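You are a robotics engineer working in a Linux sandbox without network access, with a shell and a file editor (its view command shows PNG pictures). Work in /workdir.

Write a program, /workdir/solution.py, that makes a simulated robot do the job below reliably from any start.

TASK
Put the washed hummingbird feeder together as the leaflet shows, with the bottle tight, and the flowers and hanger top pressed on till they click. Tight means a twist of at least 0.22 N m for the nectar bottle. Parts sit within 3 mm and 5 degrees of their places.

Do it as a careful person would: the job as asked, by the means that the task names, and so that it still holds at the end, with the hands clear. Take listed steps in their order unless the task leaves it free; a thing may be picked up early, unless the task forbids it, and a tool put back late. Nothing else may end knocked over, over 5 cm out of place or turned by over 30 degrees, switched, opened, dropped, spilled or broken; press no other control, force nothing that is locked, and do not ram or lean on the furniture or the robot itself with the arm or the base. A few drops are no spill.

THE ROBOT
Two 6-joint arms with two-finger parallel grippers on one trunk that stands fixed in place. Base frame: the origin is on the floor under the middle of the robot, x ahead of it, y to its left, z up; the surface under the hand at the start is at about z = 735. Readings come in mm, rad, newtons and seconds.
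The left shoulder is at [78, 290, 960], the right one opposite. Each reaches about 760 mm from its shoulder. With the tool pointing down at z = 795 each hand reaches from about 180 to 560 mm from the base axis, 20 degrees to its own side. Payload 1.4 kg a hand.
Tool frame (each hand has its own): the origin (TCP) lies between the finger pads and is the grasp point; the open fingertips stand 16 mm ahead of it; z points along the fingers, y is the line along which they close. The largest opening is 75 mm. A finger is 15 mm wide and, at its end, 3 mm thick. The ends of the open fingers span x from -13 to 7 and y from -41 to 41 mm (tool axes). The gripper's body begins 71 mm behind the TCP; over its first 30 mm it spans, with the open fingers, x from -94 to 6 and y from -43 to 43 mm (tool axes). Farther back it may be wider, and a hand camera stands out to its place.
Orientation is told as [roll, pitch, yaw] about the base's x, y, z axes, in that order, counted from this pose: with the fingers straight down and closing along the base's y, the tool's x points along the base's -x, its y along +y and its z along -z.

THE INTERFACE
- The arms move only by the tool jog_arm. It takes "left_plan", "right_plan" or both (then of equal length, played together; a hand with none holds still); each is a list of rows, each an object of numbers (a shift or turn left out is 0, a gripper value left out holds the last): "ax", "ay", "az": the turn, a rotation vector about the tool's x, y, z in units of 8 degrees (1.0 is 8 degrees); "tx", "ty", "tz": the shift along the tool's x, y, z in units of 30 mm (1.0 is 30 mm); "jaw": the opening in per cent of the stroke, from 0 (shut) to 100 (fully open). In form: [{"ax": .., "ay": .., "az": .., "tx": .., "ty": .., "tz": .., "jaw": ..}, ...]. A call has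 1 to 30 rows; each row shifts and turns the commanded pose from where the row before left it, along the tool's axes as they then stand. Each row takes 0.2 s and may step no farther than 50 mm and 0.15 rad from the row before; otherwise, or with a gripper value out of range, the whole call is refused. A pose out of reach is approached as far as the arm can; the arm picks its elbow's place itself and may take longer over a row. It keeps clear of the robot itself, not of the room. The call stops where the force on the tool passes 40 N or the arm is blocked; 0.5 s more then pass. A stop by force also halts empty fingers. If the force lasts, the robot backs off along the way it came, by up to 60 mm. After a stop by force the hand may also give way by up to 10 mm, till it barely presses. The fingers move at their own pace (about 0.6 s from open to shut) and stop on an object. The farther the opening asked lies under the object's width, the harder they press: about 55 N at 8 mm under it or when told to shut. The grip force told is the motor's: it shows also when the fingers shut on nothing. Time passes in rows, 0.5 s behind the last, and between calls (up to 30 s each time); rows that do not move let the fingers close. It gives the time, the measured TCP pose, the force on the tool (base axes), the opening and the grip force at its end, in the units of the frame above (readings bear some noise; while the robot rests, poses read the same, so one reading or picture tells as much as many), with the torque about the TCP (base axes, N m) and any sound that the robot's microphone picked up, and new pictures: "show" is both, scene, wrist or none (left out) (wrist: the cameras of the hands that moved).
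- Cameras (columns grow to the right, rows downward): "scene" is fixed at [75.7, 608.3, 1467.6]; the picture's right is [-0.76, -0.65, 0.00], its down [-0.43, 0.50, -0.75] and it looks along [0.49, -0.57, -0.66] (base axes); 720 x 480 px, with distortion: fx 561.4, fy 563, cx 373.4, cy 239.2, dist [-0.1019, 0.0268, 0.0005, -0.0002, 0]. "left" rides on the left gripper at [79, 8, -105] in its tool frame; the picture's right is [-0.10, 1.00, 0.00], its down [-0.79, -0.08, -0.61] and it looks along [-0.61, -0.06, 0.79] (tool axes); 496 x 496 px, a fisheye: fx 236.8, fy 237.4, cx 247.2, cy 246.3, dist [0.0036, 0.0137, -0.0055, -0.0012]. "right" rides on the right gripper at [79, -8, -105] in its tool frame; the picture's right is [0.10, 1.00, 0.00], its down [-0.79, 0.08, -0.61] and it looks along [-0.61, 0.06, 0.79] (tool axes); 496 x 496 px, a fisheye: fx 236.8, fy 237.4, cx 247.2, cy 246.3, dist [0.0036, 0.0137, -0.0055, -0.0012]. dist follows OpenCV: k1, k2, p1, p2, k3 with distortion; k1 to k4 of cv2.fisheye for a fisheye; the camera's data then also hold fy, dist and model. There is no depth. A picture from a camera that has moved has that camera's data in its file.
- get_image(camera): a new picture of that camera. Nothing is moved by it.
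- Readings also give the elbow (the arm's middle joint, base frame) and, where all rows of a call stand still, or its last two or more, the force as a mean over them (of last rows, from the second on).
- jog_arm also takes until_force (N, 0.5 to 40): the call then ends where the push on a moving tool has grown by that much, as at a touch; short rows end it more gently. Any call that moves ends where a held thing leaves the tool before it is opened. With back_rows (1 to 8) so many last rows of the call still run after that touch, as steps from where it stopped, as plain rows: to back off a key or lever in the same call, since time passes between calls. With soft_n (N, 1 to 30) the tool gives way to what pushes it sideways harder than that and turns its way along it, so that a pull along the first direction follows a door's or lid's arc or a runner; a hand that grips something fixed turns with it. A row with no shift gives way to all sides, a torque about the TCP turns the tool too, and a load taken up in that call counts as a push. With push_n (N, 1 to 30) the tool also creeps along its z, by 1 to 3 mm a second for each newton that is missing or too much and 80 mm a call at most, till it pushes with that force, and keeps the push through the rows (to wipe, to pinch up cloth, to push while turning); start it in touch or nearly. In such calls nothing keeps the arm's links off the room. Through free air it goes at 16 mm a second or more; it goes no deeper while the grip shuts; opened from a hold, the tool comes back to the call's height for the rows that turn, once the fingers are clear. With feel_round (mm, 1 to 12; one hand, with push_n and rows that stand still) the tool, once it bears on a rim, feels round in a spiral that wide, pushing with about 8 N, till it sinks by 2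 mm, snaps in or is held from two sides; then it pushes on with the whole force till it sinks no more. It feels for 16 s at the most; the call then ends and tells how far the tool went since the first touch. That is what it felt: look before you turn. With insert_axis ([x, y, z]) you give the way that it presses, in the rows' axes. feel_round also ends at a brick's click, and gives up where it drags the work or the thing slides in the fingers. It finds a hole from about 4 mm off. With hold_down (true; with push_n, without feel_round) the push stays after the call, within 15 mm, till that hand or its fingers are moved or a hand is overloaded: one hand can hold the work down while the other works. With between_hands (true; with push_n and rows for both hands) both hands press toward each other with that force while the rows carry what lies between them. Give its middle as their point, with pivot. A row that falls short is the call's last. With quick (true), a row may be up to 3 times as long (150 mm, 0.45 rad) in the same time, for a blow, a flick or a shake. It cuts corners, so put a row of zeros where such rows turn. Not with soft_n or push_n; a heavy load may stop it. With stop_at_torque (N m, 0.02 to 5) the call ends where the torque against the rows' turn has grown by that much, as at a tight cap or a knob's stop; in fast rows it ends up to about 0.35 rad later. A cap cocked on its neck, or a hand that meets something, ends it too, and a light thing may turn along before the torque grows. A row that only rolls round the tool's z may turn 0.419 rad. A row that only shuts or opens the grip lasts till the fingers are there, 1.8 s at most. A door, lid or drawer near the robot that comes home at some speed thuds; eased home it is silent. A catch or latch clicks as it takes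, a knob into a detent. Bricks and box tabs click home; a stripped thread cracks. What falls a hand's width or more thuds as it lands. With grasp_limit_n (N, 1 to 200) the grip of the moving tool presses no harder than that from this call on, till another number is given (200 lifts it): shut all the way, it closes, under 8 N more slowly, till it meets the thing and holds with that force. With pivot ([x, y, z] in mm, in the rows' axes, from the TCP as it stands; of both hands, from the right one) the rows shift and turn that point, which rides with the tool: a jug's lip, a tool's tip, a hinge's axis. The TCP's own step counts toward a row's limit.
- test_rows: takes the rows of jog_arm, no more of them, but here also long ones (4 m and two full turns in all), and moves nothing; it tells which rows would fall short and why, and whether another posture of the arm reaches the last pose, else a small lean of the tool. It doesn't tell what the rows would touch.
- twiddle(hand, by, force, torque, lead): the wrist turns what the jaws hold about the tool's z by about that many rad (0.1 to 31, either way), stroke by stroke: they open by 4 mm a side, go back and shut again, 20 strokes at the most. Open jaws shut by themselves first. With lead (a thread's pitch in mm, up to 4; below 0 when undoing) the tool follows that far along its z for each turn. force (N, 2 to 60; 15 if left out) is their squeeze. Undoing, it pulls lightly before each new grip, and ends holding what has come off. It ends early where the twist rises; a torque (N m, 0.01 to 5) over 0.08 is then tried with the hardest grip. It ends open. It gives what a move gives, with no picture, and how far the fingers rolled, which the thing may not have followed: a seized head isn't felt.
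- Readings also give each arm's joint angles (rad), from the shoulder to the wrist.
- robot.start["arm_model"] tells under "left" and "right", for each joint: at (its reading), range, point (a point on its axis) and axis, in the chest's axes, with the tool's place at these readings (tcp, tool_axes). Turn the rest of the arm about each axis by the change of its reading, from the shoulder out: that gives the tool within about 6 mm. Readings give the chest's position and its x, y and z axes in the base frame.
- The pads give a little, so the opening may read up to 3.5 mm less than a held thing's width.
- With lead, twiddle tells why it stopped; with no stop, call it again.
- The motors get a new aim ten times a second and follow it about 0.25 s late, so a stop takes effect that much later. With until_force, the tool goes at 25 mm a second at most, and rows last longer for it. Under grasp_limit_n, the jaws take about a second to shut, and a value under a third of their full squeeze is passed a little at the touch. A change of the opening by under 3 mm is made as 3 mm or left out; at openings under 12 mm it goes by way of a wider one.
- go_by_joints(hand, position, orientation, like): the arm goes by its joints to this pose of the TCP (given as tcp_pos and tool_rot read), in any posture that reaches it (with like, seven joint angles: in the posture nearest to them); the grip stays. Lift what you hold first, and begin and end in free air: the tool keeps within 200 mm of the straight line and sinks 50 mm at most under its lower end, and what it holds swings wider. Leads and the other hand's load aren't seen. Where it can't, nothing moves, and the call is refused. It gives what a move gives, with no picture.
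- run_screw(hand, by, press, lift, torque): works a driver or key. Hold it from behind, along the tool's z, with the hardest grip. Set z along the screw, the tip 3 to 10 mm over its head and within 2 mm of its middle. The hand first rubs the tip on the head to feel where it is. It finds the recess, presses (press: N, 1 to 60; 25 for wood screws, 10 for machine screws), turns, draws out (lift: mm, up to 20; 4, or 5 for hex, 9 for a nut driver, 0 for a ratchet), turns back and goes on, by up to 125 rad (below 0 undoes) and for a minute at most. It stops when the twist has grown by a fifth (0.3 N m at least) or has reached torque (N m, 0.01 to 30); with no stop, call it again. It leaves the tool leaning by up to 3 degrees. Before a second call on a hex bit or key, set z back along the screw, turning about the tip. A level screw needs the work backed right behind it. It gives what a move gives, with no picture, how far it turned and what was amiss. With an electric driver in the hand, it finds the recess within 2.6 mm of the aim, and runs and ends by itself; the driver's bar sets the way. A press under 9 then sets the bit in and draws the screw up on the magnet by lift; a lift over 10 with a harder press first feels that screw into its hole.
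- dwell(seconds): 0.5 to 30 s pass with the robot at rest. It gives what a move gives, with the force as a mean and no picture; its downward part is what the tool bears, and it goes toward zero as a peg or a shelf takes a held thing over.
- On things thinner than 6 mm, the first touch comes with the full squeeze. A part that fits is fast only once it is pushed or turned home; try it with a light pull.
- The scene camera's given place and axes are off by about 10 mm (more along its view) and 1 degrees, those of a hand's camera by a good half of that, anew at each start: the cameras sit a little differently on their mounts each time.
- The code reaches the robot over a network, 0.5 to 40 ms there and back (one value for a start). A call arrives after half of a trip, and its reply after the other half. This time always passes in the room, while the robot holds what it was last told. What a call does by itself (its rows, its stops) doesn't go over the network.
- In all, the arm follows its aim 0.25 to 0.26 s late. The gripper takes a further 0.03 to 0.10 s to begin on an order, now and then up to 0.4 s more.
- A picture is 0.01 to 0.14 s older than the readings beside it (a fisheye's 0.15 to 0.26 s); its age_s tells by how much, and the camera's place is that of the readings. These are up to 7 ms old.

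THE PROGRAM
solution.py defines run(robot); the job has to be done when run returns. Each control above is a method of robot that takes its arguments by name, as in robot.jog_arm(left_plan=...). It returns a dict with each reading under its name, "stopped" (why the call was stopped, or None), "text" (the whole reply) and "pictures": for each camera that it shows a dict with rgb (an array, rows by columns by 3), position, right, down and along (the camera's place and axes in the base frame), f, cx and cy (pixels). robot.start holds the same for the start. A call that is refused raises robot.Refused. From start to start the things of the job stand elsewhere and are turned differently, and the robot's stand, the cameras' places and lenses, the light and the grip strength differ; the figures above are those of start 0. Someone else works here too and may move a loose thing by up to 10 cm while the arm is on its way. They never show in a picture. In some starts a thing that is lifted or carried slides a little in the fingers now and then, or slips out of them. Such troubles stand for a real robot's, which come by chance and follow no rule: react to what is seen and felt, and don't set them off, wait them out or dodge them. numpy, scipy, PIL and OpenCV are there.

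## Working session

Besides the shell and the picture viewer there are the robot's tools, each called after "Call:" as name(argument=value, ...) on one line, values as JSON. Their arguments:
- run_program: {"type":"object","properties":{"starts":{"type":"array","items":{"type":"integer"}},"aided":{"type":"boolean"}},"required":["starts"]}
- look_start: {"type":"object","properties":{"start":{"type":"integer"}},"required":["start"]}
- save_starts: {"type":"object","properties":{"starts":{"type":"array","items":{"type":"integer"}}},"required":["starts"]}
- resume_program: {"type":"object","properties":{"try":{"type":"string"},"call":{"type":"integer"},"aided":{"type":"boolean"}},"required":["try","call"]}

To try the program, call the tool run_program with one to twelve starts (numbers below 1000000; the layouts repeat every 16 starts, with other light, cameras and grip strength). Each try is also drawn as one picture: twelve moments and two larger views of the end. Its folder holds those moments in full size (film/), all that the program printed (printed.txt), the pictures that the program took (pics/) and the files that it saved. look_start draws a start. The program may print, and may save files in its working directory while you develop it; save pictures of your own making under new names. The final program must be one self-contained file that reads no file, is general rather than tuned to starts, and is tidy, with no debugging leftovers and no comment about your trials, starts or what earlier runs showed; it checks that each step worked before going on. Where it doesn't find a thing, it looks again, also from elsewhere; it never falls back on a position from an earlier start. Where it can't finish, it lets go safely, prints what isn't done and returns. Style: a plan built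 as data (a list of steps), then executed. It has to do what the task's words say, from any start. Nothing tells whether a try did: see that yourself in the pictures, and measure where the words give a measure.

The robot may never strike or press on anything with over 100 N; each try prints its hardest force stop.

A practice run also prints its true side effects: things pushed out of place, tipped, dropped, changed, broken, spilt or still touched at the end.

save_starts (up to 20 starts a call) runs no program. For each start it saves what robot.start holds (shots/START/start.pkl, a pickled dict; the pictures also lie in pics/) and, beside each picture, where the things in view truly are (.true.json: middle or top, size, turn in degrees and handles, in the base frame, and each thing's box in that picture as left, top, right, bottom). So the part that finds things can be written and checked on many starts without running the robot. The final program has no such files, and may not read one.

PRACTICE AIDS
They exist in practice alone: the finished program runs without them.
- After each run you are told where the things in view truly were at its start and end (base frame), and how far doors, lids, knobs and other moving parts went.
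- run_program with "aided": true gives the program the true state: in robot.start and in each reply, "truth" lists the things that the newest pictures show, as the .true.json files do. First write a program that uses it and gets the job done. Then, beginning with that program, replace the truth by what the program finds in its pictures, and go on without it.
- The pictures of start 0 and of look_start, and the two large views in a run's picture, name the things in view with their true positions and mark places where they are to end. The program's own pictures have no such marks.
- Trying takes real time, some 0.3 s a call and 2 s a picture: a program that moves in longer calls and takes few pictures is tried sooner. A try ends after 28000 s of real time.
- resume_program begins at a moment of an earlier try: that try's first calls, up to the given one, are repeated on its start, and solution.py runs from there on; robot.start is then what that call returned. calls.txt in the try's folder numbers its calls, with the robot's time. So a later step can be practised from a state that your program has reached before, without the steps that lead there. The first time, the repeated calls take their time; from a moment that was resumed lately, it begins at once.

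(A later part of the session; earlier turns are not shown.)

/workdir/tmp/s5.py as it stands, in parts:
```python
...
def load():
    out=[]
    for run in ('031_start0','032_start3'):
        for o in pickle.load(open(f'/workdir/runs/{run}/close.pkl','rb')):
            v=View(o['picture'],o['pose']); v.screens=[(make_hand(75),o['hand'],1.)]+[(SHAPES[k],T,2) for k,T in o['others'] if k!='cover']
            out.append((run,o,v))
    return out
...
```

```bash
cd /workdir && cat dev/src/e_world.py dev/src/g_find.py
```

```text
from d_arm import *  # dev
from b_parts import *  # dev
# ---------------------------------------------------------------------------
# What is on the table, and the room that it leaves for the hands
# ---------------------------------------------------------------------------

TABLE_TOP, MAT_TOP = 735.0, 747.0
MAT_HALF = np.array([165.0, 355.0])
LEAFLET = Shape([(np.vstack([box((168, 300), (-208, 208), (-12,)), box((275, 300), (-208, 208), (310,))]), WHITE)], step=100)


def skin(corners, spacing):
    """Points along the edges and face diagonals of a convex body."""
    pairs = {tuple(sorted(pair)) for face in ConvexHull(corners).simplices for pair in itertools.combinations(face, 2)}
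    points = np.vstack([corners, *(Shape.dots(corners[a], corners[b], spacing) for a, b in pairs)])
    return points[np.unique(np.floor(points / (0.6 * spacing)), axis=0, return_index=True)[1]]


@lru_cache(None)
def hand_skin(width):
    fingers = make_hand(width).solids[:-1]
    body = box((-94, 9), (-48, 48), (-100, -62))
    camera = box((64, 94), (-22, 22), (-127, -96))
    boom = box((0, 70), (-12, 12), (-135, -115))
    wrist = lathe([(36, -110), (36, -250)], 6, at=(-44, 0))
    points = [s.corners for s in fingers] + [skin(s.corners, 5 + 1.5 * k) for k, s in enumerate(fingers)]
    points += [body, camera, skin(body, 24), skin(camera, 16), skin(boom, 30), skin(wrist, 45)]
    return np.unique(np.vstack(points).round(2), axis=0)


@lru_cache(None)
def part_skin(kind):
    return np.vstack([skin(s.corners, 5) for s in SHAPES[kind].solids])


class Part:
    """A part, where it was last seen, and how well."""

    def __init__(self, kind, pose, merit=0.0):
        self.kind, self.pose, self.merit = kind, pose, merit

    @property
    def shape(self):
        return SHAPES[self.kind]

    @property
    def middle(self):
        return apply(self.pose, self.shape.middle)

    @property
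    def tilt(self):
        return angle(self.pose[:3, 2], Z)


class World:
    """The table, the mat (a frame at the middle of its top), the leaflet behind it, and the parts."""

    def __init__(self, mat, dish):
        self.mat = mat
        self.dish = Part("dish", dish)
        self.parts = [self.dish]
        self.mounted = {}  # seat: the part on it
        self.site = dish  # where the feeder is put together

    @property
    def feeder(self):
        return [self.dish, *self.mounted.values()]

    def loose(self, kind=None):
        return [part for part in self.parts if part not in self.feeder and kind in (None, part.kind)]

    def put(self, part, pose):
        """Notes a new pose; the feeder's parts move together."""
        move = pose @ inv(part.pose)
        for each in self.feeder if part in self.feeder else [part]:
            each.pose = move @ each.pose

    def off_mat(self, p):
        """How far points lie beside the mat; negative over it."""
        return (abs(apply(inv(self.mat), p)[..., :2]) - MAT_HALF).max(-1)

    def ground(self, p):
        return np.where(self.off_mat(p) < 0, MAT_TOP, TABLE_TOP)

    def room(self, poses, points, ignore=(), most=25.0):
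        """The least distance from the points, carried to each pose, to anything."""
        p = apply(poses, points)
        room = np.minimum(p[..., 2] - TABLE_TOP, np.maximum(self.off_mat(p) - 1, p[..., 2] - MAT_TOP)).clip(max=most)
        lowest, highest = p.min((0, 1)) - most, p.max((0, 1)) + most
        for shape, pose in [(LEAFLET, self.mat)] + [(part.shape, part.pose) for part in self.parts if part not in ignore]:
            corners = apply(pose, shape.corners)
            low, high = corners.min(0), corners.max(0)
            if (low < highest).all() and (high > lowest).all():
                near = np.nonzero((p[..., 2] < high[2] + most) & (p[..., 0] > low[0] - most))
                inside = ((p[near] > low - most) & (p[near] < high + most)).all(1)
                near = tuple(index[inside] for index in near)
                room[near] = np.minimum(room[near], shape.distance(apply(inv(pose), p[near])))
        return room.min(-1)
from e_world import *  # dev
# ---------------------------------------------------------------------------
# Finding the mat and the coloured parts
# ---------------------------------------------------------------------------

# How many there are, their colour, the middle of their thickest piece, how thick a patch of colour
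# they make (from its middle to its edge), and the tilts at which they rest on flat ground.
Looks = namedtuple("Looks", "count colour core thick rests")
LOOKS = {
    "perch": Looks(6, GREEN, (0, 0, 7.5), (4, 13), (0,)),
    "flower": Looks(6, YELLOW, (0, 0, 11), (5, 18), (0, 65, 180)),
    "cover": Looks(1, RED, (0, 0, 7), (18, 90), (0, 180)),
    "hanger": Looks(1, RED, (0, 0, 8), (8, 33), (0,)),
    "bottle": Looks(1, RED, (0, 0, 7.5), (6, 26), (0, 90)),
}
HUES = {GREEN: (75, 175, 0.17, 0.06), YELLOW: (40, 68, 0.25, 0.45), RED: (335, 372, 0.16, 0.25)}  # hues, least saturation and value
SIGHT = 430.0  # parts farther from the camera than this are not judged


def tinted(view, colour):
    first, last, saturation, value = HUES[colour]
    h, s, v = cv2.split(view.hsv)
    return ((h - first) % 360 < last - first) & (s > saturation) & (v > value)


def find_mat(views, dish):
    """The rectangle that holds most grey and least wood in the views, seen from above."""
    step, cells = 3.0, np.arange(-200, 201)
    points = apply(shift(dish[:3, 3]), np.stack(np.meshgrid(cells * step, cells * step, [0], indexing="ij"), -1).reshape(-1, 3))
    votes = np.zeros((2, len(points)))
    for view in views:
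        h, s, v = view.sample(view.hsv, view.project(points).reshape(len(cells), -1, 2)).reshape(-1, 3).T
        weight = view.sees(points) / norm(points - view.pose[:3, 3], axis=1) ** 6
        votes += weight * np.array([(s < 0.25) & (v > 0.3), (s > 0.25) & (abs(h - 30) < 10)])
    grey = ((votes[0] - votes[1]) / (votes.sum(0) + 700.0 ** -6)).reshape(len(cells), -1)
    found = []
    for yaw in np.arange(-15, 15.1, 0.25):
        level = cv2.warpAffine(grey, cv2.getRotationMatrix2D((200, 200), -yaw, 1), grey.shape)
        held = cv2.blur(level, tuple(int(n) for n in MAT_HALF[::-1] // step * 2 + 1))
        at = cells[list(np.unravel_index(held.argmax(), held.shape))] * step
        found.append((held.max(), shift(dish[:3, 3]) @ turn(Z * rad(yaw)) @ shift(*at, 0)))
    return max(found, key=lambda pair: pair[0])[1]


def screen(view, world, *sought):
    """Lets everything known, but for the parts sought, stand in the way of the view."""
    view.screens[1:] = [(LEAFLET, world.mat, 0)] + [(p.shape, p.pose, 0.5) for p in world.parts if p not in sought]


def paint(view, shape, pose, margin=0):
    """The pixels that a shape's opaque solids cover."""
    mask = np.zeros(view.rgb.shape[:2], np.uint8)
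    for solid, colour in zip(shape.solids, shape.colours):
        if colour != CLEAR:
            outline = cv2.convexHull(np.rint(view.project(apply(pose, solid.corners)) * 8).astype(np.int32))
            cv2.fillConvexPoly(mask, outline, 1, shift=3)
    return cv2.dilate(mask, np.ones((2 * margin + 1,) * 2, np.uint8)) > 0


@lru_cache(None)
def grains(kind):
    """Points that fill a part's coloured surface, counted from its core, and the size of a cell that they fill."""
    shape = SHAPES[kind]
    cell = shape.radius / 11
    p = shape.middle + np.mgrid[-15:16, -15:16, -15:16].reshape(3, -1).T * cell * 0.75
    depth = np.min([s.distance(p) for s, colour in zip(shape.solids, shape.colours) if colour != CLEAR], axis=0)
    return p[(depth < -0.1 * cell) & (depth > -cell)] - LOOKS[kind].core, cell


def overlap(view, gain, kind, cores, R):
    """For each place of the core and orientation, the sum of gain under the part's silhouette, and its area."""
    points, cell = grains(kind)
    pitch = cell * view.focal[0] / norm(cores[0] - view.pose[:3, 3])
    corner, size = view.project(cores[0]) - 32 * pitch, 64
    coarse = view.sample(cv2.GaussianBlur(gain, (0, 0), 0.3 * pitch), corner + pitch * np.mgrid[:size, :size].transpose(2, 1, 0))
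    cells = np.clip(np.rint((view.project(apply(frame(R, cores), points)) - corner) / pitch), 0, size - 1).astype(int)
    covered = np.zeros((len(R), size * size), np.float32)
    np.put_along_axis(covered, cells[..., 1] * size + cells[..., 0], 1, 1)
    return covered @ coarse.ravel() * pitch ** 2, covered.sum(1) * pitch ** 2


def guesses(view, gain, kind, pixel, ground):
    """(pose, whether it rests flat) for the ways in which a part whose core shows at the pixel fills the gain."""
    rng = np.random.default_rng(0)
    shape, looks = SHAPES[kind], LOOKS[kind]
    flat = np.concatenate([about(2, rad(np.arange(0, 360, 5))) @ about(0, rad(tilt)) for tilt in looks.rests])
    R = np.concatenate([flat, Rotation.random(600, 0).as_matrix()])
    heights = -(apply(frame(R), shape.corners - looks.core)[..., 2]).min(1)
    cores = view.on_level([pixel], ground + heights[:, None])
    scores = overlap(view, gain, kind, cores, R)[0]
    groups = np.rint(R[:, :, 2]) @ [1, 3, 9] + 30 * (np.arange(len(R)) < len(flat))
    leaders = sorted((np.flatnonzero(groups == g)[scores[groups == g].argmax()] for g in np.unique(groups)), key=lambda k: -scores[k])
    for k in [k for k in leaders if k < len(flat)][:4] + [k for k in leaders if k >= len(flat)][:5]:
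        T, rests = frame(R[k], cores[k]), k < len(flat)
        for deg in (10, 5, 2.5):
            moves = rng.normal(size=(50, 6)) * np.r_[[0.4 * deg] * 2, 0, [rad(deg) * (not rests)] * 2, rad(deg)]
            moves[0] = 0
            R_new, at = rot(moves[:, 3:]) @ T[:3, :3], T[:3, 3] + moves[:, :3]
            best = overlap(view, gain, kind, at, R_new)[0].argmax()
            T = frame(R_new[best], at[best])
        yield T @ shift(np.negative(looks.core)), rests


def identify(view, world, kind, pixel, gain, known=None):
    """The part of this kind that best explains the colour at a pixel, or None."""
    shape, core, eye = SHAPES[kind], LOOKS[kind].core, view.pose[:3, 3]
    place = view.on_level([pixel], MAT_TOP + 8)[0]
    starts = list(guesses(view, gain, kind, pixel, world.ground(place)))
    if known:
        starts.append((known.pose, known.tilt < 2))
    found = []
    for pose, rests in starts:
        spin = 20 * (kind in ROUND)
        cov = spread((3, 3, 6), 0, swing(Z, unit(apply(pose, core) - eye))) + spread(0, (0, 0, spin), pose)
        fit = best_fit([view], shape, pose, cov + spread(0, (0.7, 0.7, 5) if rests else 250 / (shape.radius + 10)), 3)
        total, area = overlap(view, gain, kind, apply(fit.pose, core)[None], fit.pose[None, :3, :3])
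        found.append((fit, (fit.score - 0.25) * fit.count, total[0], area[0], rests))
    edges, colour = (max(1, *(f[k] for f in found)) for k in (1, 2))
    fit, _, total, area, _ = max(found, key=lambda f: f[1] / edges + f[0].score + 1.5 * f[2] / colour + 0.12 * f[4])
    log("    guess", kind, place, [(round(angle(f[0].pose[:3, 2], Z)), int(100 * f[0].score), int(100 * f[1] / edges), int(100 * f[2] / colour)) for f in found], total / area, fit.count)  # dev
    if fit.score > 0.35 and total > 0.1 * area:
        return Part(kind, fit.pose, fit.score + 0.2 * total / area - norm(place - eye) / 600)


def bedded(world, part, eye):
    """The part's pose, slid along the line of sight until it rests on what is under it."""
    slides = np.arange(-14, 14.1, 0.5)
    poses = shift(slides[:, None] * unit(part.middle - eye)) @ part.pose
    room = world.room(poses, part_skin(part.kind), [part], most=8)
    return poses[np.argmin(abs(room) + 0.05 * abs(slides))]


def take_stock(world, view, held=None, recheck=()):
    """Brings the loose parts in the view up to date: forgets those that are gone, adds those that are new."""
    eye = view.pose[:3, 3]
    pixels = np.indices(view.rgb.shape[:2]).transpose(1, 2, 0)[..., ::-1]
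    blocked = paint(view, *view.screens[0][:2], 3) | ~view.inside(pixels)
    masks = {colour: tinted(view, colour) for colour in HUES}
    for part in world.loose():
        screen(view, world, part)
        core = apply(part.pose, [LOOKS[part.kind].core])
        if part is not held and norm(core - eye) < SIGHT and view.sees(apply(part.pose, grains(part.kind)[0] + LOOKS[part.kind].core)).mean() > 0.7:
            if masks[LOOKS[part.kind].colour][paint(view, part.shape, part.pose) & ~blocked].mean() < 0.3:
                log("  gone", part.kind, part.middle)  # dev
                world.parts.remove(part)
    for colour, mask in masks.items():
        kinds = [kind for kind, looks in LOOKS.items() if looks.colour == colour]
        free = cv2.morphologyEx(mask.astype(np.uint8), cv2.MORPH_CLOSE, np.ones((3, 3), np.uint8)) > 0
        outlines = cv2.findContours(free.astype(np.uint8), cv2.RETR_EXTERNAL, cv2.CHAIN_APPROX_NONE)[0]
        free = cv2.drawContours(free.astype(np.uint8), outlines, -1, 1, -1) > 0
        settled = [p for p in world.parts if p not in recheck]
        unknown = blocked.copy()
        for part in settled:
            if part.kind in kinds and (eye - part.middle) @ view.pose[:3, 2] < 0:
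                unknown |= paint(view, part.shape, part.pose, 5)
        free &= ~unknown
        others = np.any([m for c, m in masks.items() if c != colour], axis=0)
        for _ in range(14):
            depth = cv2.distanceTransform(free.astype(np.uint8), cv2.DIST_L2, 5)
            pixel = np.unravel_index(cv2.GaussianBlur(depth, (0, 0), 1.5).argmax(), depth.shape)[::-1]
            thick = depth[pixel[::-1]]
            if thick < 3:
                break
            place = view.on_level([pixel], MAT_TOP + 8)
            gain = np.where(free, 1, np.where(unknown | others, -0.1, -1)).astype(np.float32)
            size = thick * norm(place - eye) / view.focal[0]
            on_table = (abs(apply(inv(world.mat), place)[0, :2] + (40, 0)) < (330, 560)).all()
            screen(view, world, *world.parts)
            part = None
            if on_table and norm(place - eye) < SIGHT and view.sees(place)[0]:
                screen(view, world, *recheck)
                known = min((p for p in recheck if p.kind in kinds), key=lambda p: norm(p.middle - place), default=None)
                known = known if known and norm(known.middle - place) < known.shape.radius + 15 else None
                parts = [identify(view, world, kind, pixel, gain, known if known and known.kind == kind else None)
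                         for kind in kinds if LOOKS[kind].thick[0] < size < LOOKS[kind].thick[1]]
                part = max(filter(None, parts), key=lambda p: p.merit, default=None)
            if part:
                unknown |= paint(view, part.shape, part.pose, 3)
                note(world, part, eye)
            free &= ~unknown & (norm(pixels - pixel, axis=-1) > 1.5 * thick)


def note(world, seen, eye):
    """Files a sighting under the part that it must be; the better sighting counts."""
    same = sorted(world.loose(seen.kind), key=lambda p: norm(p.middle - seen.middle))
    if same and norm(same[0].middle - seen.middle) < 0.9 * seen.shape.radius:
        part = same[0]
    elif sum(p.kind == seen.kind for p in world.parts) < LOOKS[seen.kind].count:
        part = Part(seen.kind, seen.pose, -np.inf)
        world.parts.append(part)
    elif same:
        part = min(same, key=lambda p: p.merit)
    else:
        return
    log("  seen", seen.kind, seen.middle, seen.tilt, seen.merit, "was", part.merit)  # dev
    if seen.merit > part.merit:
        part.pose, part.merit = seen.pose, seen.merit
        part.pose = bedded(world, part, eye)
```

```bash
cd /workdir && cat dev/src/f_plan.py dev/src/h_start.py dev/devlog.py dev/dbg.py; cat tmp/s2.py tmp/s7.py
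```

```text
from g_find import *  # dev
# ---------------------------------------------------------------------------
# Choosing grips and ways
# ---------------------------------------------------------------------------

# Where a part can be pinched: height of the middle, width, closing axes (None: any level one),
# how far the fingertips may pass the middle, and the cost of that pinch.
Pinch = namedtuple("Pinch", "height width axes depths cost")
PINCHES = {
    "dish": [Pinch(42, 21.8, None, (10, 14), 0), Pinch(48, 21.8, None, (2, 4), 3)],
    "perch": [Pinch(8.5, 15.9, [Y], (2, 3.5, 5), 0), Pinch(10.5, 15.9, [X], (1.5, 3), 1.5), Pinch(7.5, 15, [Z], (2, 5), 1)],
    "cover": [Pinch(17, 38, None, (1, 2.5, 4), 0)],
    "flower": [Pinch(14, 28.3, None, (3, 5, 7), 0), Pinch(5, 18, None, (1.5, 3, 4.5), 0.5)],
    "bottle": [Pinch(98, 55, None, (10, 16), 0), Pinch(72, 55, None, (10, 16), 0.3)],
    "hanger": [Pinch(4.5, 55, None, (0, 1, 2.5), 0)],
}
# How a part can be let go on flat ground: axis and angle of its tilt, the tilt that it falls to, the cost.
DROPS = {
    "perch": [(Y, 0, 0, 0), (Y, -20, 0, 1), (Y, 20, 0, 1), (X, -20, 0, 1), (X, 20, 0, 1), (Y, -90, -90, 1), (Y, -110, -90, 2)],
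    "cover": [(Y, 0, 0, 0)],
    "flower": [(Y, 0, 0, 0), (Y, 65, 65, 0.5), (Y, 90, 65, 1), (Y, 98, 65, 1.5), (Y, 105, 65, 3)],
    "bottle": [(Y, 0, 0, 1), (Y, 90, 90, 1)],
    "hanger": [(Y, 0, 0, 0), (Y, 30, 0, 1), (Y, 55, 0, 2)],
}
Grips = namedtuple("Grips", "poses widths costs")
Leg = namedtuple("Leg", "cost arm pick put width goal")  # tool poses; goal is None where the part is set down on the way
SLACK = 14  # how much wider than a part the fingers open
LIFT = 30.0
REGRIP = 3.0  # the cost of setting a part down on the way
SITE_RADIUS = 128.0


@lru_cache(None)
def grips(kind):
    """Tool poses in the part's frame, but for those that its symmetry repeats."""
    rows = []
    for pinch in PINCHES[kind]:
        axes = about(2, rad(np.arange(0, 360 / FOLD[kind], 15))) @ Y if pinch.axes is None else np.r_[pinch.axes, np.negative(pinch.axes)]
        for y, depth in itertools.product(axes, pinch.depths):
            z = -Z if abs(y[2]) < 0.5 else X
            R = np.c_[np.cross(y, z), y, z] @ about(1, rad(np.arange(0, 360, 5)))
            poses = frame(R, Z * pinch.height - R @ [1 - 0.5 * depth, 0, TIP - depth])
            room = SHAPES[kind].distance(apply(poses, hand_skin(int(pinch.width) + 5))).min(1)
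            cost = pinch.cost + 0.6 * (1 - depth / max(pinch.depths))
            rows += [(T, pinch.width, cost) for T in poses[room > 1]]
    return Grips(*map(np.array, zip(*rows)))


def spins(kind, pose):
    """The poses that look like this one; for a round part, one of them has its y axis level."""
    first = np.arctan2(pose[2, 1], pose[2, 0]) if kind in ROUND else 0
    return pose @ frame(about(2, first + 2 * np.pi * np.arange(FOLD[kind]) / FOLD[kind]))


def strain(arm, poses):
    """What it costs the arm to be near its limits; infinite beyond them."""
    q = arm.joints(poses)
    free = leeway(q)
    cost = 12 * np.maximum(0.3 - free, 0) + 3 * np.maximum(1.0 - q[..., 2], 0) ** 2 + 0.3 * q[..., 4] ** 2 + 0.05 * q[..., 5] ** 2
    return np.where(free > 0.03, cost, np.inf)


def backed(poses, by=LIFT):
    """Where a hand comes from to reach these poses."""
    return shift(by * unit(Z - poses[..., :3, 2])) @ poses


def effort(world, arm, kind, poses, ignore, hover=None):
    """What it costs to have the hand on a part, for each of its poses and each grip.

    With hover, the hand comes straight down from that height."""
    options = grips(kind)
    cost = np.full((len(poses), len(options.poses)), np.inf)
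    heights = np.einsum("ni,gij->ngj", poses[:, 2], options.poses)
    lowest = (heights[..., :3] @ np.array([[0, 90, -90, 0, 0], [0, 0, 0, 45, -45], [TIP, -96, -62, -62, -62]])).min(-1) + heights[..., 3]
    n, g = np.nonzero(lowest > TABLE_TOP)
    tools = poses[n] @ options.poses[g]
    total = strain(arm, tools) + 0.3 * strain(arm, backed(tools) if hover is None else shift(Z * hover) @ tools)
    for back, slack, weight in ((0, SLACK, 1), (0, 3, 0), (12, SLACK, 0)):
        for width in np.unique(options.widths):
            index = np.flatnonzero((total < np.inf) & (options.widths[g] == width))
            for some in np.array_split(index, len(index) // 300 + 1) if len(index) else []:
                room = world.room(backed(tools[some], back), hand_skin(int(width + slack)), ignore, most=12)
                total[some] += np.where(room > 1.2, weight * (0.3 * np.maximum(4 - room, 0) + 0.04 * (12 - room)), np.inf)
    cost[n, g] = total
    return cost


def free_spots(world, part):
    """Places to set a part down: between the arms, and near and far for each of them."""
    p = np.mgrid[300:640:10, -440:441:10, :1].reshape(3, -1).T.astype(float)
    p[:, 2] = world.ground(p)
    room = np.minimum(abs(world.off_mat(p)) + 12, norm(p - world.site[:3, 3], axis=1) - SITE_RADIUS + 25)
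    for other in world.parts:
        if other is not part:
            room = np.minimum(room, norm((p - other.middle)[:, :2], axis=1) - other.shape.radius)
    room -= part.shape.radius
    wishes = [(320, 0), (330, 240), (330, -240), (500, 270), (500, -270)]
    costs = [norm(p[:, :2] - wish, axis=1) + 3 * np.maximum(45 - room, 0) + 1e4 * (room < 15) for wish in wishes]
    return np.unique([p[cost.argmin()] for cost in costs if cost.min() < 1e4], axis=0)


def stops(world, part):
    """Ways to set a part down: its pose when let go, the cost, which rest it comes to, and whether that is the same."""
    kind, rows = part.kind, []
    for spot, (axis, tilt, rest, cost), yaw in itertools.product(free_spots(world, part), DROPS[kind], range(0, 360, 15)):
        for spin in (0, 180) if kind in ROUND and tilt else (0,):
            R = about(2, rad(yaw)) @ rot(axis * rad(tilt)) @ about(2, rad(spin))
            at = np.r_[-(R @ part.shape.middle)[:2], -(part.shape.corners @ R[2]).min()]
            rows.append((frame(R, spot + at), cost, (*spot, rest, yaw * (rest != 0 or kind not in ROUND)), tilt == rest))
    poses, costs, rests, stays = map(np.array, zip(*rows))
    return poses, costs, np.unique(rests, axis=0, return_inverse=True)[1].ravel(), stays


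def plan_leg(world, arms, part, goals=(), hover=LIFT, shake=0.0):
    """The first move on the cheapest way of a part to one of the goals; with no goals, to any free spot.

    shake varies the costs, so that another try takes another grip."""
    kind, options = part.kind, grips(part.kind)
    own = options.costs + shake * np.random.default_rng(int(1000 * shake)).random(len(options.costs))
    sources = spins(kind, part.pose)
    ends = np.array([pose for goal in goals for pose in spins(kind, goal)]).reshape(-1, 4, 4)
    carried = world.feeder if part is world.dish else [part]
    picks = {arm: effort(world, arm, kind, sources, [part]) + own for arm in arms}
    if min(cost.min() for cost in picks.values()) == np.inf:
        return None
    puts = {arm: effort(world, arm, kind, ends, carried, hover) + 0.035 * np.degrees(np.arccos(-options.poses[:, 2, 2])) for arm in arms}

    def cheapest():
        total, arm, g = min(((cost, arm, g) for arm in arms for g, cost in enumerate(picks[arm].min(0) + puts[arm].min(0, initial=np.inf))),
                            key=lambda option: option[0])
        if total < np.inf:
            n = puts[arm][:, g].argmin()
            goal = n // FOLD[kind] if n < len(goals) * FOLD[kind] else None
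            return Leg(total, arm, sources[picks[arm][:, g].argmin()] @ options.poses[g], ends[n] @ options.poses[g], options.widths[g], goal)

    leg = cheapest()
    if kind not in DROPS or (leg and leg.cost < 1.5 * REGRIP):
        return leg
    poses, costs, rests, stays = stops(world, part)
    there = {arm: effort(world, arm, kind, poses, [part]) for arm in arms}
    onward = np.full(rests.max() + 1, np.inf)  # the cost from each rest on
    for _ in range(3):
        for arm in arms:
            finish = np.vstack([puts[arm], there[arm] + (costs + onward[rests])[:, None]]).min(0)
            np.minimum.at(onward, rests[stays], REGRIP + (there[arm][stays] + own + finish).min(1))
    costs = costs + (onward[rests] if len(goals) else 0)
    ends = np.concatenate([ends, poses])
    puts = {arm: np.vstack([puts[arm], there[arm] + costs[:, None]]) for arm in arms}
    return cheapest()


def route(world, arm, goal):
    """Joint angles that take the hand, and what it holds, to the goal clear of everything."""
    start, end = arm.pose, arm.joints(goal)
    points, carried = hand_skin(round(arm.width)), []
    if arm.held:
        carried = world.feeder if arm.held is world.dish else [arm.held]
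        points = np.vstack([points, *(apply(arm.in_hand @ inv(arm.held.pose) @ part.pose, part_skin(part.kind)) for part in carried)])
    ends = world.room(np.array([start, goal]), points, carried)
    best, most = None, -np.inf
    for rise, pull in ((0, 0), (30, 0), (30, 20), (70, 10), (70, 50), (130, 30), (130, 90), (190, 120)):
        above = [arm.joints(shift(Z * rise + pull * unit((arm.root - T[:3, 3]) * [1, 1, 0])) @ T) for T in (start, goal)]
        first, last = (q if leeway(q) > 0.03 and room < 24 else None for q, room in zip(above, ends))
        corners = [q for q in (arm.q, first, last, end) if q is not None]
        path = np.vstack([sweep(a, b, 18 if b is first or a is last else 30) for a, b in zip(corners, corners[1:])])
        poses = arm.tool(np.vstack([(np.vstack([arm.q, path[:-1]]) + path) / 2, path]))
        far = [norm(gap(T, poses) * [1, 1, 1, 100, 100, 100], axis=1) for T in (start, goal)]
        need = np.minimum(np.minimum(ends[0] + 0.25 * far[0], ends[1] + 0.25 * far[1]) - 3, 22)
        spare = (world.room(poses, points, carried) - need).min()
        if spare > most:
            best, most = path, spare
        if spare > 0:
            break
    if most < -12 or leeway(end) < 0:
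        raise Mishap("there is no clear way")
    return best


def viewpoints(arm, target, distance):
    """Tool poses from which the camera has the target in the part of its picture that the fingers leave free."""
    grid = np.meshgrid(rad(np.arange(-90, 91, 15)), rad(np.arange(0, 70, 10)), rad(np.arange(-180, 180, 20)))
    R = upright(*(angles.ravel() for angles in grid))
    return frame(R, target - R @ apply(arm.mount, distance * unit(np.array([0, -0.45, 1]))))
from f_plan import *  # dev
# ---------------------------------------------------------------------------
# Getting to know the arms: each looks at the dish from many postures
# ---------------------------------------------------------------------------

SAFE_HEIGHT = 915.0  # well above a standing bottle


def home(arm):
    return frame(DOWN, (260, 420 * arm.side, 970))


def find_mount(arm, picture):
    """Corrects the camera's place on the hand by where it sees the open fingers."""
    lever = np.eye(6)
    lever[:3, 3:] = np.cross(np.eye(3), arm.mount[:3, 3])
    fit = best_fit([View(picture, arm.mount)], make_hand(round(arm.width)), np.eye(4), lever @ spread(5, 0.5) @ lever.T, 8)
    if fit.score > 0.5:
        arm.mount = inv(fit.pose) @ arm.mount
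    log("mount", arm.name, fit.score, gap(np.eye(4), fit.pose))  # dev


def search_dish(view, doubt):
    """The dish's pose, sought all over the middle of the table; doubt is the camera's error in degrees."""
    starts = [shift(x, y, MAT_TOP) @ turn(Z * rad(yaw)) for x in range(410, 720, 70) for y in range(-280, 281, 70) for yaw in (0, 30)]
    fit = max((fit_shape([view], SHAPES["dish"], T, spread((25, 25, 6 * doubt), (doubt, doubt, 10))) for T in starts), key=lambda f: f.score)
    log("search", fit.score, fit.count, fit.pose[:3, 3])  # dev
    if fit.score > 0.3 and fit.count > 100:
        return frame(about(2, heading(fit.pose)), (*fit.pose[:2, 3], MAT_TOP))


def find_dish(robot, arms):
    picture = robot.get_image(camera="scene")["pictures"]["scene"]
    dish = search_dish(View(picture, camera_pose(picture)), 0.8)
    for y, arm in itertools.product((150, 0), arms):
        if dish is None:
            arm.swing_to(frame(upright(rad(-25 * arm.side), rad(35)), (430, y * arm.side, 970)))
            dish = search_dish(arm.look(), 3)
            arm.swing_to(home(arm))
    return dish


def calibration_postures(arm, dish, count=9):
    """Joint angles from which the camera sees the dish, as unlike as can be, the middle one first."""
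    T = np.concatenate([viewpoints(arm, dish[:3, 3], distance) for distance in (280, 340)])
    hand, eye = apply(T, hand_skin(75)[::5]), (T @ arm.mount)[:, :3, 3]
    q = arm.joints(T)
    q = q[(leeway(q) > 0.2) & (hand[..., 2].min(1) > SAFE_HEIGHT) & (hand[..., 0].max(1) < 690)
          & ((hand[..., 1] * arm.side).min(1) > -220) & (unit(eye - dish[:3, 3])[:, 2] > 0.6)]
    chosen = [q[np.argmin(norm(q - np.median(q, 0), axis=1))]]
    while len(chosen) < count:
        chosen.append(q[np.argmax(norm((q[:, None] - chosen) * [2, 1.5, 1.5, 1.5, 1.5, 0.7], axis=2).min(1))])
    order = [chosen.pop(0)]
    while chosen:
        order.append(chosen.pop(np.argmin(norm(chosen - order[-1], axis=1))))
    return order


def solve_flaws(arm, mount, sightings, dish):
    """Sets the arm's flaws so that all (joint angles, dish from the camera) agree; gives the worst misfit."""
    q, seen = map(np.array, zip(*sightings))

    def unpack(x):
        return USUAL_FLAWS + x[:15] * FLAW_SPREAD, nudge(np.eye(4), x[15:] * np.repeat([0.7, rad(0.3)], 3)) @ mount

    def misfit(x):
        flaws, camera = unpack(x)
        return np.r_[(gap(dish, arm.tool(q, flaws) @ camera @ seen) / np.repeat([1, rad(0.3)], 3)).ravel(), x]

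    result = least_squares(misfit, np.zeros(21), loss="soft_l1")
    arm.flaws, arm.mount = unpack(result.x)
    log("flaws", arm.name, len(q), result.fun[:-21].reshape(-1, 6).std(0), np.degrees(arm.flaws[:6]), arm.flaws[12:])  # dev
    return abs(result.fun[:-21]).max()


def calibrate(arm, dish):
    """Whether the arm saw the dish often enough, and always in the same place."""
    postures, sightings, mount, worst = calibration_postures(arm, dish), [], arm.mount, 0
    for q in postures:
        if apply(arm.tool(sweep(arm.q, q)), hand_skin(75))[..., 2].min() < SAFE_HEIGHT - 10:
            arm.follow(sweep(arm.q, postures[0]))
        arm.follow(sweep(arm.q, q))
        view = arm.look()
        doubt = (spread(20, 4), 30) if len(sightings) < 3 else (spread(7, 2), 8)
        fit = best_fit([view], SHAPES["dish"], dish, *doubt)
        log("  sighting", fit.score, fit.count, gap(dish, fit.pose))  # dev
        if fit.score > 0.35:
            sightings.append((arm.q, inv(view.pose) @ fit.pose))
            worst = solve_flaws(arm, mount, sightings, dish)
    arm.follow(sweep(arm.q, postures[0]))
    arm.swing_to(home(arm))
    return len(sightings) >= 6 and worst < 7
"""Logging for development only."""
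import numpy as np, pickle, os, time
np.set_printoptions(linewidth=250,suppress=True,precision=1)
S=dict(calls=0,pics=0,t=0,verbose=False,truth={},file=None,sk=0,quiet=False)
def fmt(a):
    if isinstance(a,(float,np.floating)): return f'{a:.2f}'
    if isinstance(a,np.ndarray):
        if a.shape==(6,) : return str(np.r_[a[:3],np.degrees(a[3:])].round(1)) if abs(a[3:]).max()<3.2 and S.get('gap',True) else str(a.round(2))
        return str(a.round(1))
    return str(a)
def log(*a):
    line=f"[{S['calls']}] "+' '.join(map(fmt,a))
    if S['file'] is None:
        if not S['quiet']: print(line)
    else: S['file'].write(line+'\n'); S['file'].flush()
def extra(r): return {k:v for k,v in r.items() if not k.startswith(('left_','right_','chest','left joints','right joints')) and k not in('text','t','stopped','pictures','truth','arm_model','stops so far')}
def trace(arm,rows,options,r):
    h=arm.name
    if S['verbose'] or r['stopped'] or extra(r):
        log(f"    t={r['t']} {h} n={len(rows)} {options} p={arm.pose[:3,3].round(1)} F={r[h+'_ft_force']} M={r[h+'_moment']} w={r[h+'_width']} stop={r['stopped']} {extra(r)}")
def keep(name,thing):
    if S['file'] is not None: pickle.dump(thing,open(name+'.pkl','wb'))
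def sketch(view,items,label=''):
    if S['file'] is None: return
    import dbg, cv2
    im=dbg.draw(view,items,size=(500,500),label=f"{S['calls']} "+label,pad=40); cv2.imwrite(f"v{S['calls']:04d}_{S['sk']%10}.jpg",im); S['sk']+=1
class Spy:
    """Counts calls and notes the truth."""
    def __init__(self,robot,first=0):
        self.__dict__.update(robot=robot,start=robot.start,Refused=robot.Refused); S['file']=open('log.txt','w'); S['calls']=first
    def __getattr__(self,name):
        f=getattr(self.robot,name)
        def call(**k):
            r=f(**k); S['calls']+=1; S['t']=r.get('t')
            if r.get('pictures') and 'truth' in r: S['truth']=r['truth']
            return r
        return call
def keep_view(arm,picture,view):
    if S['file'] is not None: pickle.dump(dict(picture=picture,pose=view.pose,white=arm.white,hand=arm.pose,width=arm.width,arm=arm.name,truth=S['truth']),open(f"p{S['calls']:04d}.pkl",'wb'))
import sys; sys.path[:0]=['/workdir/dev/src','/workdir/dev']
import numpy as np, cv2, pickle, glob
def draw(view,items,scale=4,box=None,pad=15,size=None,label=''):
    """items: (shape,pose[,colour]); returns BGR crop with outlines"""
    from c_vision import Outline
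    outs=[(Outline(view,it[0],it[1],2000),it[2] if len(it)>2 else (255,0,255)) for it in items]
    if box is None:
        uv=np.vstack([o.uv for o,_ in outs]+[np.zeros((0,2))])
        if len(uv)==0: uv=np.array([[0,0],[495,495.]])
        box=np.r_[np.maximum(uv.min(0)-pad,0),np.minimum(uv.max(0)+pad,np.array(view.rgb.shape[1::-1]))].astype(int)
    if size: scale=min(size[0]/(box[2]-box[0]),size[1]/(box[3]-box[1]))
    im=cv2.resize(view.rgb[box[1]:box[3],box[0]:box[2],::-1],None,fx=scale,fy=scale,interpolation=cv2.INTER_CUBIC)
    for o,c in outs:
        for u in o.uv:
            cv2.circle(im,tuple(np.rint(((u-box[:2]+.5)*scale-.5)*16).astype(int).tolist()),14,c,-1,cv2.LINE_AA,4)
    cv2.putText(im,label,(3,14),0,0.5,(0,0,0),3); cv2.putText(im,label,(3,14),0,0.5,(0,255,255),1)
    return im
def grid(ims,cols,out='/workdir/tmp/v.png'):
    h=max(i.shape[0] for i in ims); w=max(i.shape[1] for i in ims)
    ims=[np.pad(i,((0,h-i.shape[0]),(0,w-i.shape[1]),(0,0))) for i in ims]
    while len(ims)%cols: ims.append(np.zeros_like(ims[0]))
    cv2.imwrite(out,np.vstack([np.hstack(ims[i:i+cols]) for i in range(0,len(ims),cols)]))
def campose(p):
    T=np.eye(4); R=np.array([p['right'],p['down'],p['along']]).T; u,_,v=np.linalg.svd(R); T[:3,:3]=u@v; T[:3,3]=p['position']; return T
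KIND={'nectar dish':'dish','feeder cover':'cover','perch':'perch','feeding flower':'flower','nectar bottle':'bottle','hanger top':'hanger'}
def truepose(t):
    from a_geom import shift,turn,Z,X,rad
    from b_parts import SHAPES
    return shift(t['centre'])@turn(Z*rad(t['yaw']))@turn(X*rad(t['tilt']))@shift(-SHAPES[KIND[t['name']]].middle)
def compose(items):
    """one Shape from placed shapes"""
    import copy
    from a_geom import Shape,Solid,apply
    s=Shape.__new__(Shape); s.solids=[]; s.colours=[]; E=[]
    for sh,T in items:
        s.solids+=[Solid(apply(T,x.corners)) for x in sh.solids]; s.colours+=sh.colours
        e=sh.edges.copy(); e['p']=apply(T,e['p'])
        for k in ('along','n1','n2'): e[k]=e[k]@T[:3,:3].T
        E.append(e)
    s.edges=np.concatenate(E); return s
import sys; sys.path[:0]=['/workdir/dev/src','/workdir/dev']
from g_find import *
import pickle,dbg,time,devlog
devlog.S['quiet']=len(sys.argv)<3
d=pickle.load(open(f'/workdir/runs/{sys.argv[1]}/survey.pkl','rb'))
def white(v):
    P=apply(d['dish'],np.mgrid[-120:121:8,-120:121:8,0:1].reshape(3,-1).T); P=P[v.sees(P)]
    return v.sample(v.rgb,v.project(P)[None])[0]
def mk(o,w):
    v=View(o['picture'],o['pose'],w); v.screens.append((make_hand(75),o['hand'],1.)); return v
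W={h:np.median(np.vstack([white(mk(o,np.full(3,180))) for o in d['views'] if o['arm']==h and mk(o,np.full(3,180)).sees(d['dish'][None,:3,3])[0]]),0) for h in('left','right')}
views=[mk(o,W[o['arm']]) for o in d['views']]
t0=time.time(); mat=find_mat(views,d['dish']); print(W,mat[:3,3],np.degrees(heading(mat)),time.time()-t0)
w=World(mat,d['dish']); ims=[]
for v in views:
    take_stock(w,v,recheck=w.loose())
print(time.time()-t0)
T={}
for o in d['views']:
    for t in o['truth']: T[tuple(t['centre'])]=t
T=[t for t in T.values() if t['name'] in dbg.KIND]
# align
def near(p): return min((t for t in T if dbg.KIND[t['name']]==p.kind),key=lambda t:norm(p.middle-t['centre']))
A=np.array([p.middle[:2] for p in w.parts]); B=np.array([near(p)['centre'][:2] for p in w.parts])
M=cv2.estimateAffinePartial2D(A,B,ransacReprojThreshold=8)[0]; a=np.arctan2(M[1,0],M[0,0]); R=about(2,a); off=np.median(B-A@R[:2,:2].T,0); G=frame(R,(*off,0))
print('mat',(G@mat)[:3,3],np.degrees(heading(G@mat)),len(w.parts),len(T))
for p in w.parts:
    t=near(p); print(p.kind,apply(G,p.middle)-t['centre'],'tilt',round(p.tilt),t['tilt'],'yaw',round((np.degrees(heading(G@p.pose))-t['yaw']+180)%360-180),round(p.merit,2))
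for v in views:
    screen(v,w,*w.parts); ims.append(dbg.draw(v,[(p.shape,p.pose) for p in w.parts]+[(Shape([(box((-165,165),(-355,355),(-12,0)),WHITE)],step=8),mat,(255,0,0))],scale=1.3,box=np.array([0,0,496,330])))
dbg.grid(ims,3)
import sys; sys.path[:0]=['/workdir/dev/src','/workdir/dev']
from f_plan import *
import pickle,dbg,time,devlog
class R: start=pickle.load(open('/workdir/shots/0/start.pkl','rb'))
arms=[Arm(R,h) for h in ('left','right')]
print(len(hand_skin(30)),{k:len(grips(k).poses) for k in SHAPES})
site=shift(480,0,747)@turn(Z*rad(-35))
def seats(kind):
    if kind=='perch': return [site@turn(Z*rad(60*k))@shift(80,0,3) for k in range(6)]
    if kind=='flower': return [site@turn(Z*rad(60*k))@shift(47,0,29) for k in range(6)]
    return [site@shift(0,0,dict(cover=19,bottle=41,hanger=163)[kind])]
for kind in ('perch','cover','flower','bottle','hanger'):
    w=World(shift(567,0,747),site)
    if kind not in('perch','cover'): w.parts.append(Part('cover',site@shift(0,0,19)))
    for s in seats(kind):
        out=[]
        for a in arms:
            c=effort(w,a,kind,spins(kind,s),[],50 if kind=='cover' else 30)+grips(kind).costs; lean=np.degrees(np.arccos(-grips(kind).poses[:,2,2])); c=c+.035*lean
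            n,g=np.unravel_index(c.argmin(),c.shape); out.append(f'{a.name} {c.min():.1f} lean {lean[g]:.0f} n={np.isfinite(c).any(0).sum()}')
        print(kind,s[:2,3],out)
```

View /workdir/start0/pics/000_scene.png

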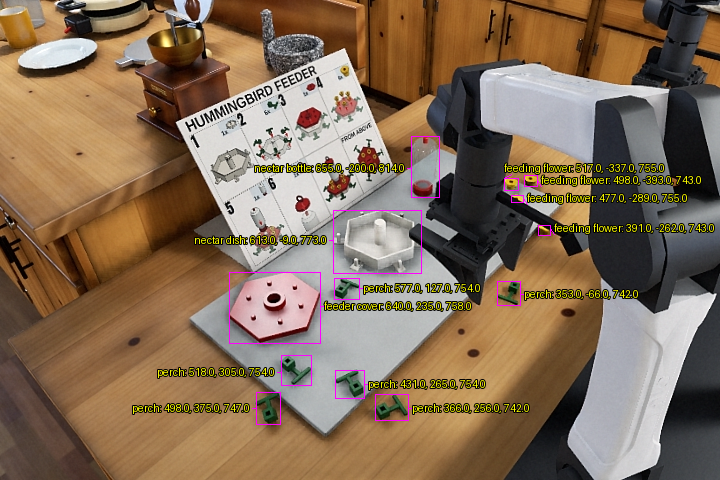

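```bash
cd /workdir && cat runs/022_start0/solution.py; echo -------; cat runs/024_start0/solution.py; echo ------; cat solution.py | head -60
```

```text
import sys; sys.path.insert(0,'/workdir/dev')
from lab import *
def run(robot):
    st,arms,w=restore(robot,'019_start0'); a=arms['right']; dish=w.of_kind('dish')[0]; cover=w.of_kind('cover')[0]
    a.held=None; cover.pose=frame(rot(Z*rad(-99)),(486,-23,766))
    for n in range(9):
        v=a.look(); tell(a.reply,'dish','bottle')
        observe(w,a,cover,spread(3,(1,1,8)),v,n=6); c0=cover.pose[:3,3]
        G=frame(upright(rad(85),rad(30)),c0+[0,0,132])
        def at(k): return shift(c0)@turn(Z*rad(k))@shift(-c0)@G
        a.glide(at(-52)); a.glide(G)
        a.settle(G,1.2,4); a.jaws(0); 
        a.follow([a.q+sag(a,-3*Z)]); z=a.pose[2,3]
        for k in range(1,6):
            T=at(-21*k); T[2,3]=a.pose[2,3]-.15
            a.glide(T); print(n,k,(a.pose)[:3,3]-c0,a.force,a.reply['right_moment'])
            if abs(a.reply['right_moment'][2])>.45: a.look(); tell(a.reply,'dish','bottle'); return
        a.follow([a.q+sag(a,3*Z)]); a.jaws(75)
    v=a.look(); tell(a.reply,'dish','bottle');observe(w,a,cover,spread(3,(1,1,8)),v,n=6); save(w,arms,st)
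-------
import sys; sys.path.insert(0,'/workdir/dev')
from lab import *
def run(robot):
    st,arms,w=restore(robot,'023_start0'); a=arms['right']; dish=w.of_kind('dish')[0]; cover=w.of_kind('cover')[0]; b=w.of_kind('bottle')[0]
    a.follow([a.q+sag(a,8*Z)]); a.jaws(75); a.glide(backed(a.pose,45),8)
    cover.pose=frame(rot(Z*rad(164)),(477,-28,766)); dish.pose=cover.pose@shift(0,0,-19); b.pose=cover.pose@shift(0,0,22)
    w.parts=[p for p in w.parts if p.kind in('dish','cover','bottle','hanger')]
    h=w.of_kind('hanger')[0]
    goals=np.array([b.pose@shift(0,0,122)@turn(Z*rad(k)) for k in range(0,360,15)])
    c=choose(w,[a],h,goals,lambda n,T:0.03*np.degrees(np.arccos(-T[:,2,2]))); print(describe(c)); seat=inv(cover.pose)@c.goal
    take(w,c,h); a.glide(shift(0,0,30)@a.pose,8); in_hand(w,a); tell(a.reply,'hanger')
    def goal(): return cover.pose@seat@inv(a.inhand)
    travel(w,a,shift(0,0,35)@goal()); v=in_hand(w,a); observe(w,a,cover,spread(3,(.5,.5,2)),v); b.pose=cover.pose@shift(0,0,22); observe(w,a,b,spread(1,.5),v)
    a.settle(shift(0,0,18)@goal()); v=in_hand(w,a); observe(w,a,cover,spread(3,(.5,.5,2)),v); b.pose=cover.pose@shift(0,0,22); observe(w,a,b,spread(1,.5),v);tell(a.reply,'hanger','bottle')
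    a.settle(shift(0,0,16)@goal())
    creep(a,shift(0,0,-10)@goal(),40,pace=2,stall=14)
    v=in_hand(w,a); observe(w,a,cover,spread(2,(.5,.5,1)),v); print('rel',deg(gap(cover.pose@seat,h.pose))); tell(a.reply,'hanger','bottle')
    st['truth']=seat; save(w,arms,st)
    for k in range(11):
        a.follow([a.q+sag(a,-2*Z,h.pose[:3,3])]); print(k,deg(gap(goal(),a.pose)),a.force)
        if a.reply.get('heard'): break
    v=in_hand(w,a); observe(w,a,cover,spread(5,(.5,.5,1)),v); print('rel',deg(gap(cover.pose@seat,h.pose))); tell(a.reply,'hanger','bottle')
------
import sys; sys.path[:0]=['/workdir/dev/src','/workdir/dev']
from h_start import *
import devlog,pickle,dbg,json
def run(robot):
    robot=devlog.Spy(robot)
    n=0 if any(t['name']=='nectar bottle' and t['tilt']==0 for t in robot.get_image(camera='scene')['truth']) else 3
    d=pickle.load(open(f'/workdir/runs/030_start{n}/survey.pkl','rb'))
    robot.start={**pickle.load(open(f'/workdir/shots/{n}/start.pkl','rb')),**{k:v for k,v in robot.start.items() if k!='pictures'}}
    arms={h:Arm(robot,h) for h in ('left','right')}
    for h,a in arms.items(): a.flaws,a.mount=d['cal'][h]
    T={tuple(t['centre']):t for o in d['views'] for t in o['truth'] if t['name'] in dbg.KIND}
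    T=list(T.values()); D=dbg.truepose([t for t in T if t['name']=='nectar dish'][0]); a=(heading(d['dish'])-heading(D)+np.pi/6)%(np.pi/3)-np.pi/6
    G=shift(*d['dish'][:2,3],0)@turn(Z*a)@shift(*-D[:2,3],0)
    w=World(G@shift(567,-10 if n==0 else -60,747),d['dish'])
    for t in T:
        if t['name']!='nectar dish': p=Part(dbg.KIND[t['name']],G@dbg.truepose(t)); p.t=t; w.parts.append(p)
    w.dish.t=None; data=[]; rng=np.random.default_rng(1)
    fl=sorted(w.loose('flower'),key=lambda p:-p.t['tilt']-(p.middle[2]>750)+p.middle[0]/1e4)[:2]
    todo=[('left',w.dish,190),('left',w.loose('cover')[0],170),*[('left',p,140) for p in w.loose('perch') if p.middle[2]>750][:2],*[('right',p,140) for p in fl],('right',w.loose('hanger')[0],145),('right',w.loose('hanger')[0],175),('right',w.loose('bottle')[0],190)]
    last=None
    for h,p,dist in todo:
        a=arms[h]
        if last and last is not a: last.follow(route(w,last,home(last)))
        last=a
        P=np.concatenate([viewpoints(a,p.middle,k) for k in (dist,dist+20)]); P=P[leeway(a.joints(P))>.12]; P=P[rng.permutation(len(P))[:500]]
        P=P[w.room(P,hand_skin(75))>16]
        if not len(P): print('none',p.kind); continue
        s=unit((P@a.mount)[:,:3,3]-p.middle); pick=[int(np.argmax(s[:,2]))]
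        while len(pick)<6: pick.append(int(np.argmax(norm(s[:,None]-s[pick],axis=2).min(1))))
        for k in pick:
            path=route(w,a,P[k])
            if path is None: continue
            a.follow(path); v=a.look(); data.append(dict(kind=p.kind,guess=p.pose,t=p.t,picture=a.reply['pictures'][h],pose=v.pose,hand=a.pose,others=[(o.kind,o.pose) for o in w.parts if o is not p]))
    keep('close',data); print(len(data))
```

```bash
cd /workdir && cat tmp/lay.py; python - <<'E'
import json,glob
for s in range(16):
    T={}
    for f in glob.glob(f'shots/{s}/pics/*.true.json'):
        d=json.load(open(f))
        d=d if isinstance(d,list) else d.get('things',d)
        for t in d: T[tuple(t['centre'])]=t
    out=[]
    for t in T.values():
        if t['name'] in('nectar bottle','hanger top','nectar dish','feeder cover'): out.append(f"{t['name'].split()[-1][:3]}({t['centre'][0]:.0f},{t['centre'][1]:.0f},t{t['tilt']:.0f},y{t['yaw']:.0f})")
    print(s,' '.join(sorted(out)))
E
```

```text
import sys; sys.path[:0]=['/workdir/dev']
import json,glob,numpy as np
for i in range(16):
    T={}
    for f in glob.glob(f'shots/{i}/pics/*.true.json'):
        d=json.load(open(f))
        L=d if isinstance(d,list) else d.get('things',d)
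        for t in L:
            T[(t['name'],tuple(np.round(t.get('centre',[0,0,0]))))]=t
    print('start',i)
    for k,t in sorted(T.items()):
        print('   ',t['name'][-6:],[int(x) for x in k[1]],'y',round(t.get('yaw',0)),'t',round(t.get('tilt',0)),end=';')
    print()
print(t)
0 bot(655,-200,t0,y-90) cov(640,235,t0,y-90) dis(613,-9,t0,y98) top(602,-273,t0,y-9)
1 bot(655,-150,t0,y-90) cov(648,397,t0,y-160) dis(618,23,t0,y-177) top(613,-275,t0,y-72)
2 bot(631,-115,t90,y108) cov(640,285,t0,y-90) dis(637,108,t0,y89) top(634,-330,t24,y-168)
3 bot(585,-198,t89,y-97) cov(640,185,t0,y-90) dis(600,-60,t0,y-90) top(672,-443,t15,y167)
4 bot(700,-109,t90,y-83) cov(640,413,t0,y-167) dis(634,47,t0,y4) top(606,-127,t0,y-35)
5 bot(701,-148,t90,y-139) cov(640,285,t0,y-90) dis(600,40,t0,y-90) top(678,-337,t18,y-65)
6 bot(680,-142,t90,y144) cov(640,285,t0,y-90) dis(608,10,t0,y3) top(687,-265,t0,y26)
7 bot(596,-190,t90,y90) cov(681,318,t6,y12) dis(600,-10,t0,y-90) top(612,-308,t0,y-162)
8 bot(658,-95,t90,y-64) cov(640,285,t0,y-90) dis(600,40,t0,y-90) top(596,-329,t26,y-146)
9 bot(619,-212,t90,y-46) cov(640,235,t0,y-90) dis(600,-10,t0,y-90) top(697,-334,t0,y112)
10 bot(592,-11,t90,y-23) cov(655,474,t0,y111) dis(600,140,t0,y-90) top(686,-212,t0,y172)
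11 bot(587,-316,t90,y166) cov(640,235,t0,y-90) dis(624,-41,t0,y-173) top(684,-295,t0,y-139)
12 bot(685,-91,t90,y28) cov(640,335,t0,y-90) dis(597,52,t0,y-170) top(692,-188,t0,y-42)
13 bot(601,-52,t90,y-158) cov(639,397,t0,y-168) dis(646,109,t0,y-89) top(591,-223,t0,y75)
14 bot(590,-96,t90,y35) cov(676,413,t6,y-179) dis(600,90,t0,y-90) top(635,-229,t0,y-35)
15 bot(609,-152,t90,y35) cov(640,285,t0,y-90) dis(600,40,t0,y-90) top(662,-289,t0,y70)
```

```bash
cd /workdir && for d in runs/030_start0 runs/030_start3 runs/006_start9 runs/006_start14; do echo $d; ls -l --time-style=full-iso $d/pics | awk '{print $7,$9}' | sed -n '2p;$p'; ls -l --time-style=full-iso $d | awk '{print $7,$9}' | sort | sed -n '2p;$p'; done; head -5 runs/030_start0/calls.txt | cut -c1-200; nproc; df -h /workdir | tail -1; du -sh runs
```

```text
runs/030_start0
00:00:00.000000000 000_left.json
00:00:00.000000000 081_right.png
00:00:00.000000000 calls.txt
07:06:58.710946110 film
runs/030_start3
00:00:00.000000000 000_left.json
00:00:00.000000000 084_right.png
00:00:00.000000000 calls.txt
07:07:02.658946276 film
runs/006_start9
00:00:00.000000000 000_left.json
00:00:00.000000000 189_right.png
00:00:00.000000000 calls.txt
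05:25:29.818689291 film
runs/006_start14
00:00:00.000000000 000_left.json
00:00:00.000000000 188_right.png
00:00:00.000000000 calls.txt
05:25:30.066689301 film
1 2.6 s jog_arm
2 3.8 s jog_arm
3 3.8 s get_image
4 10.5 s jog_arm
5 11.4 s jog_arm
2
/dev/vda        252G  2.5G   79G   3% /
798M	runs
```

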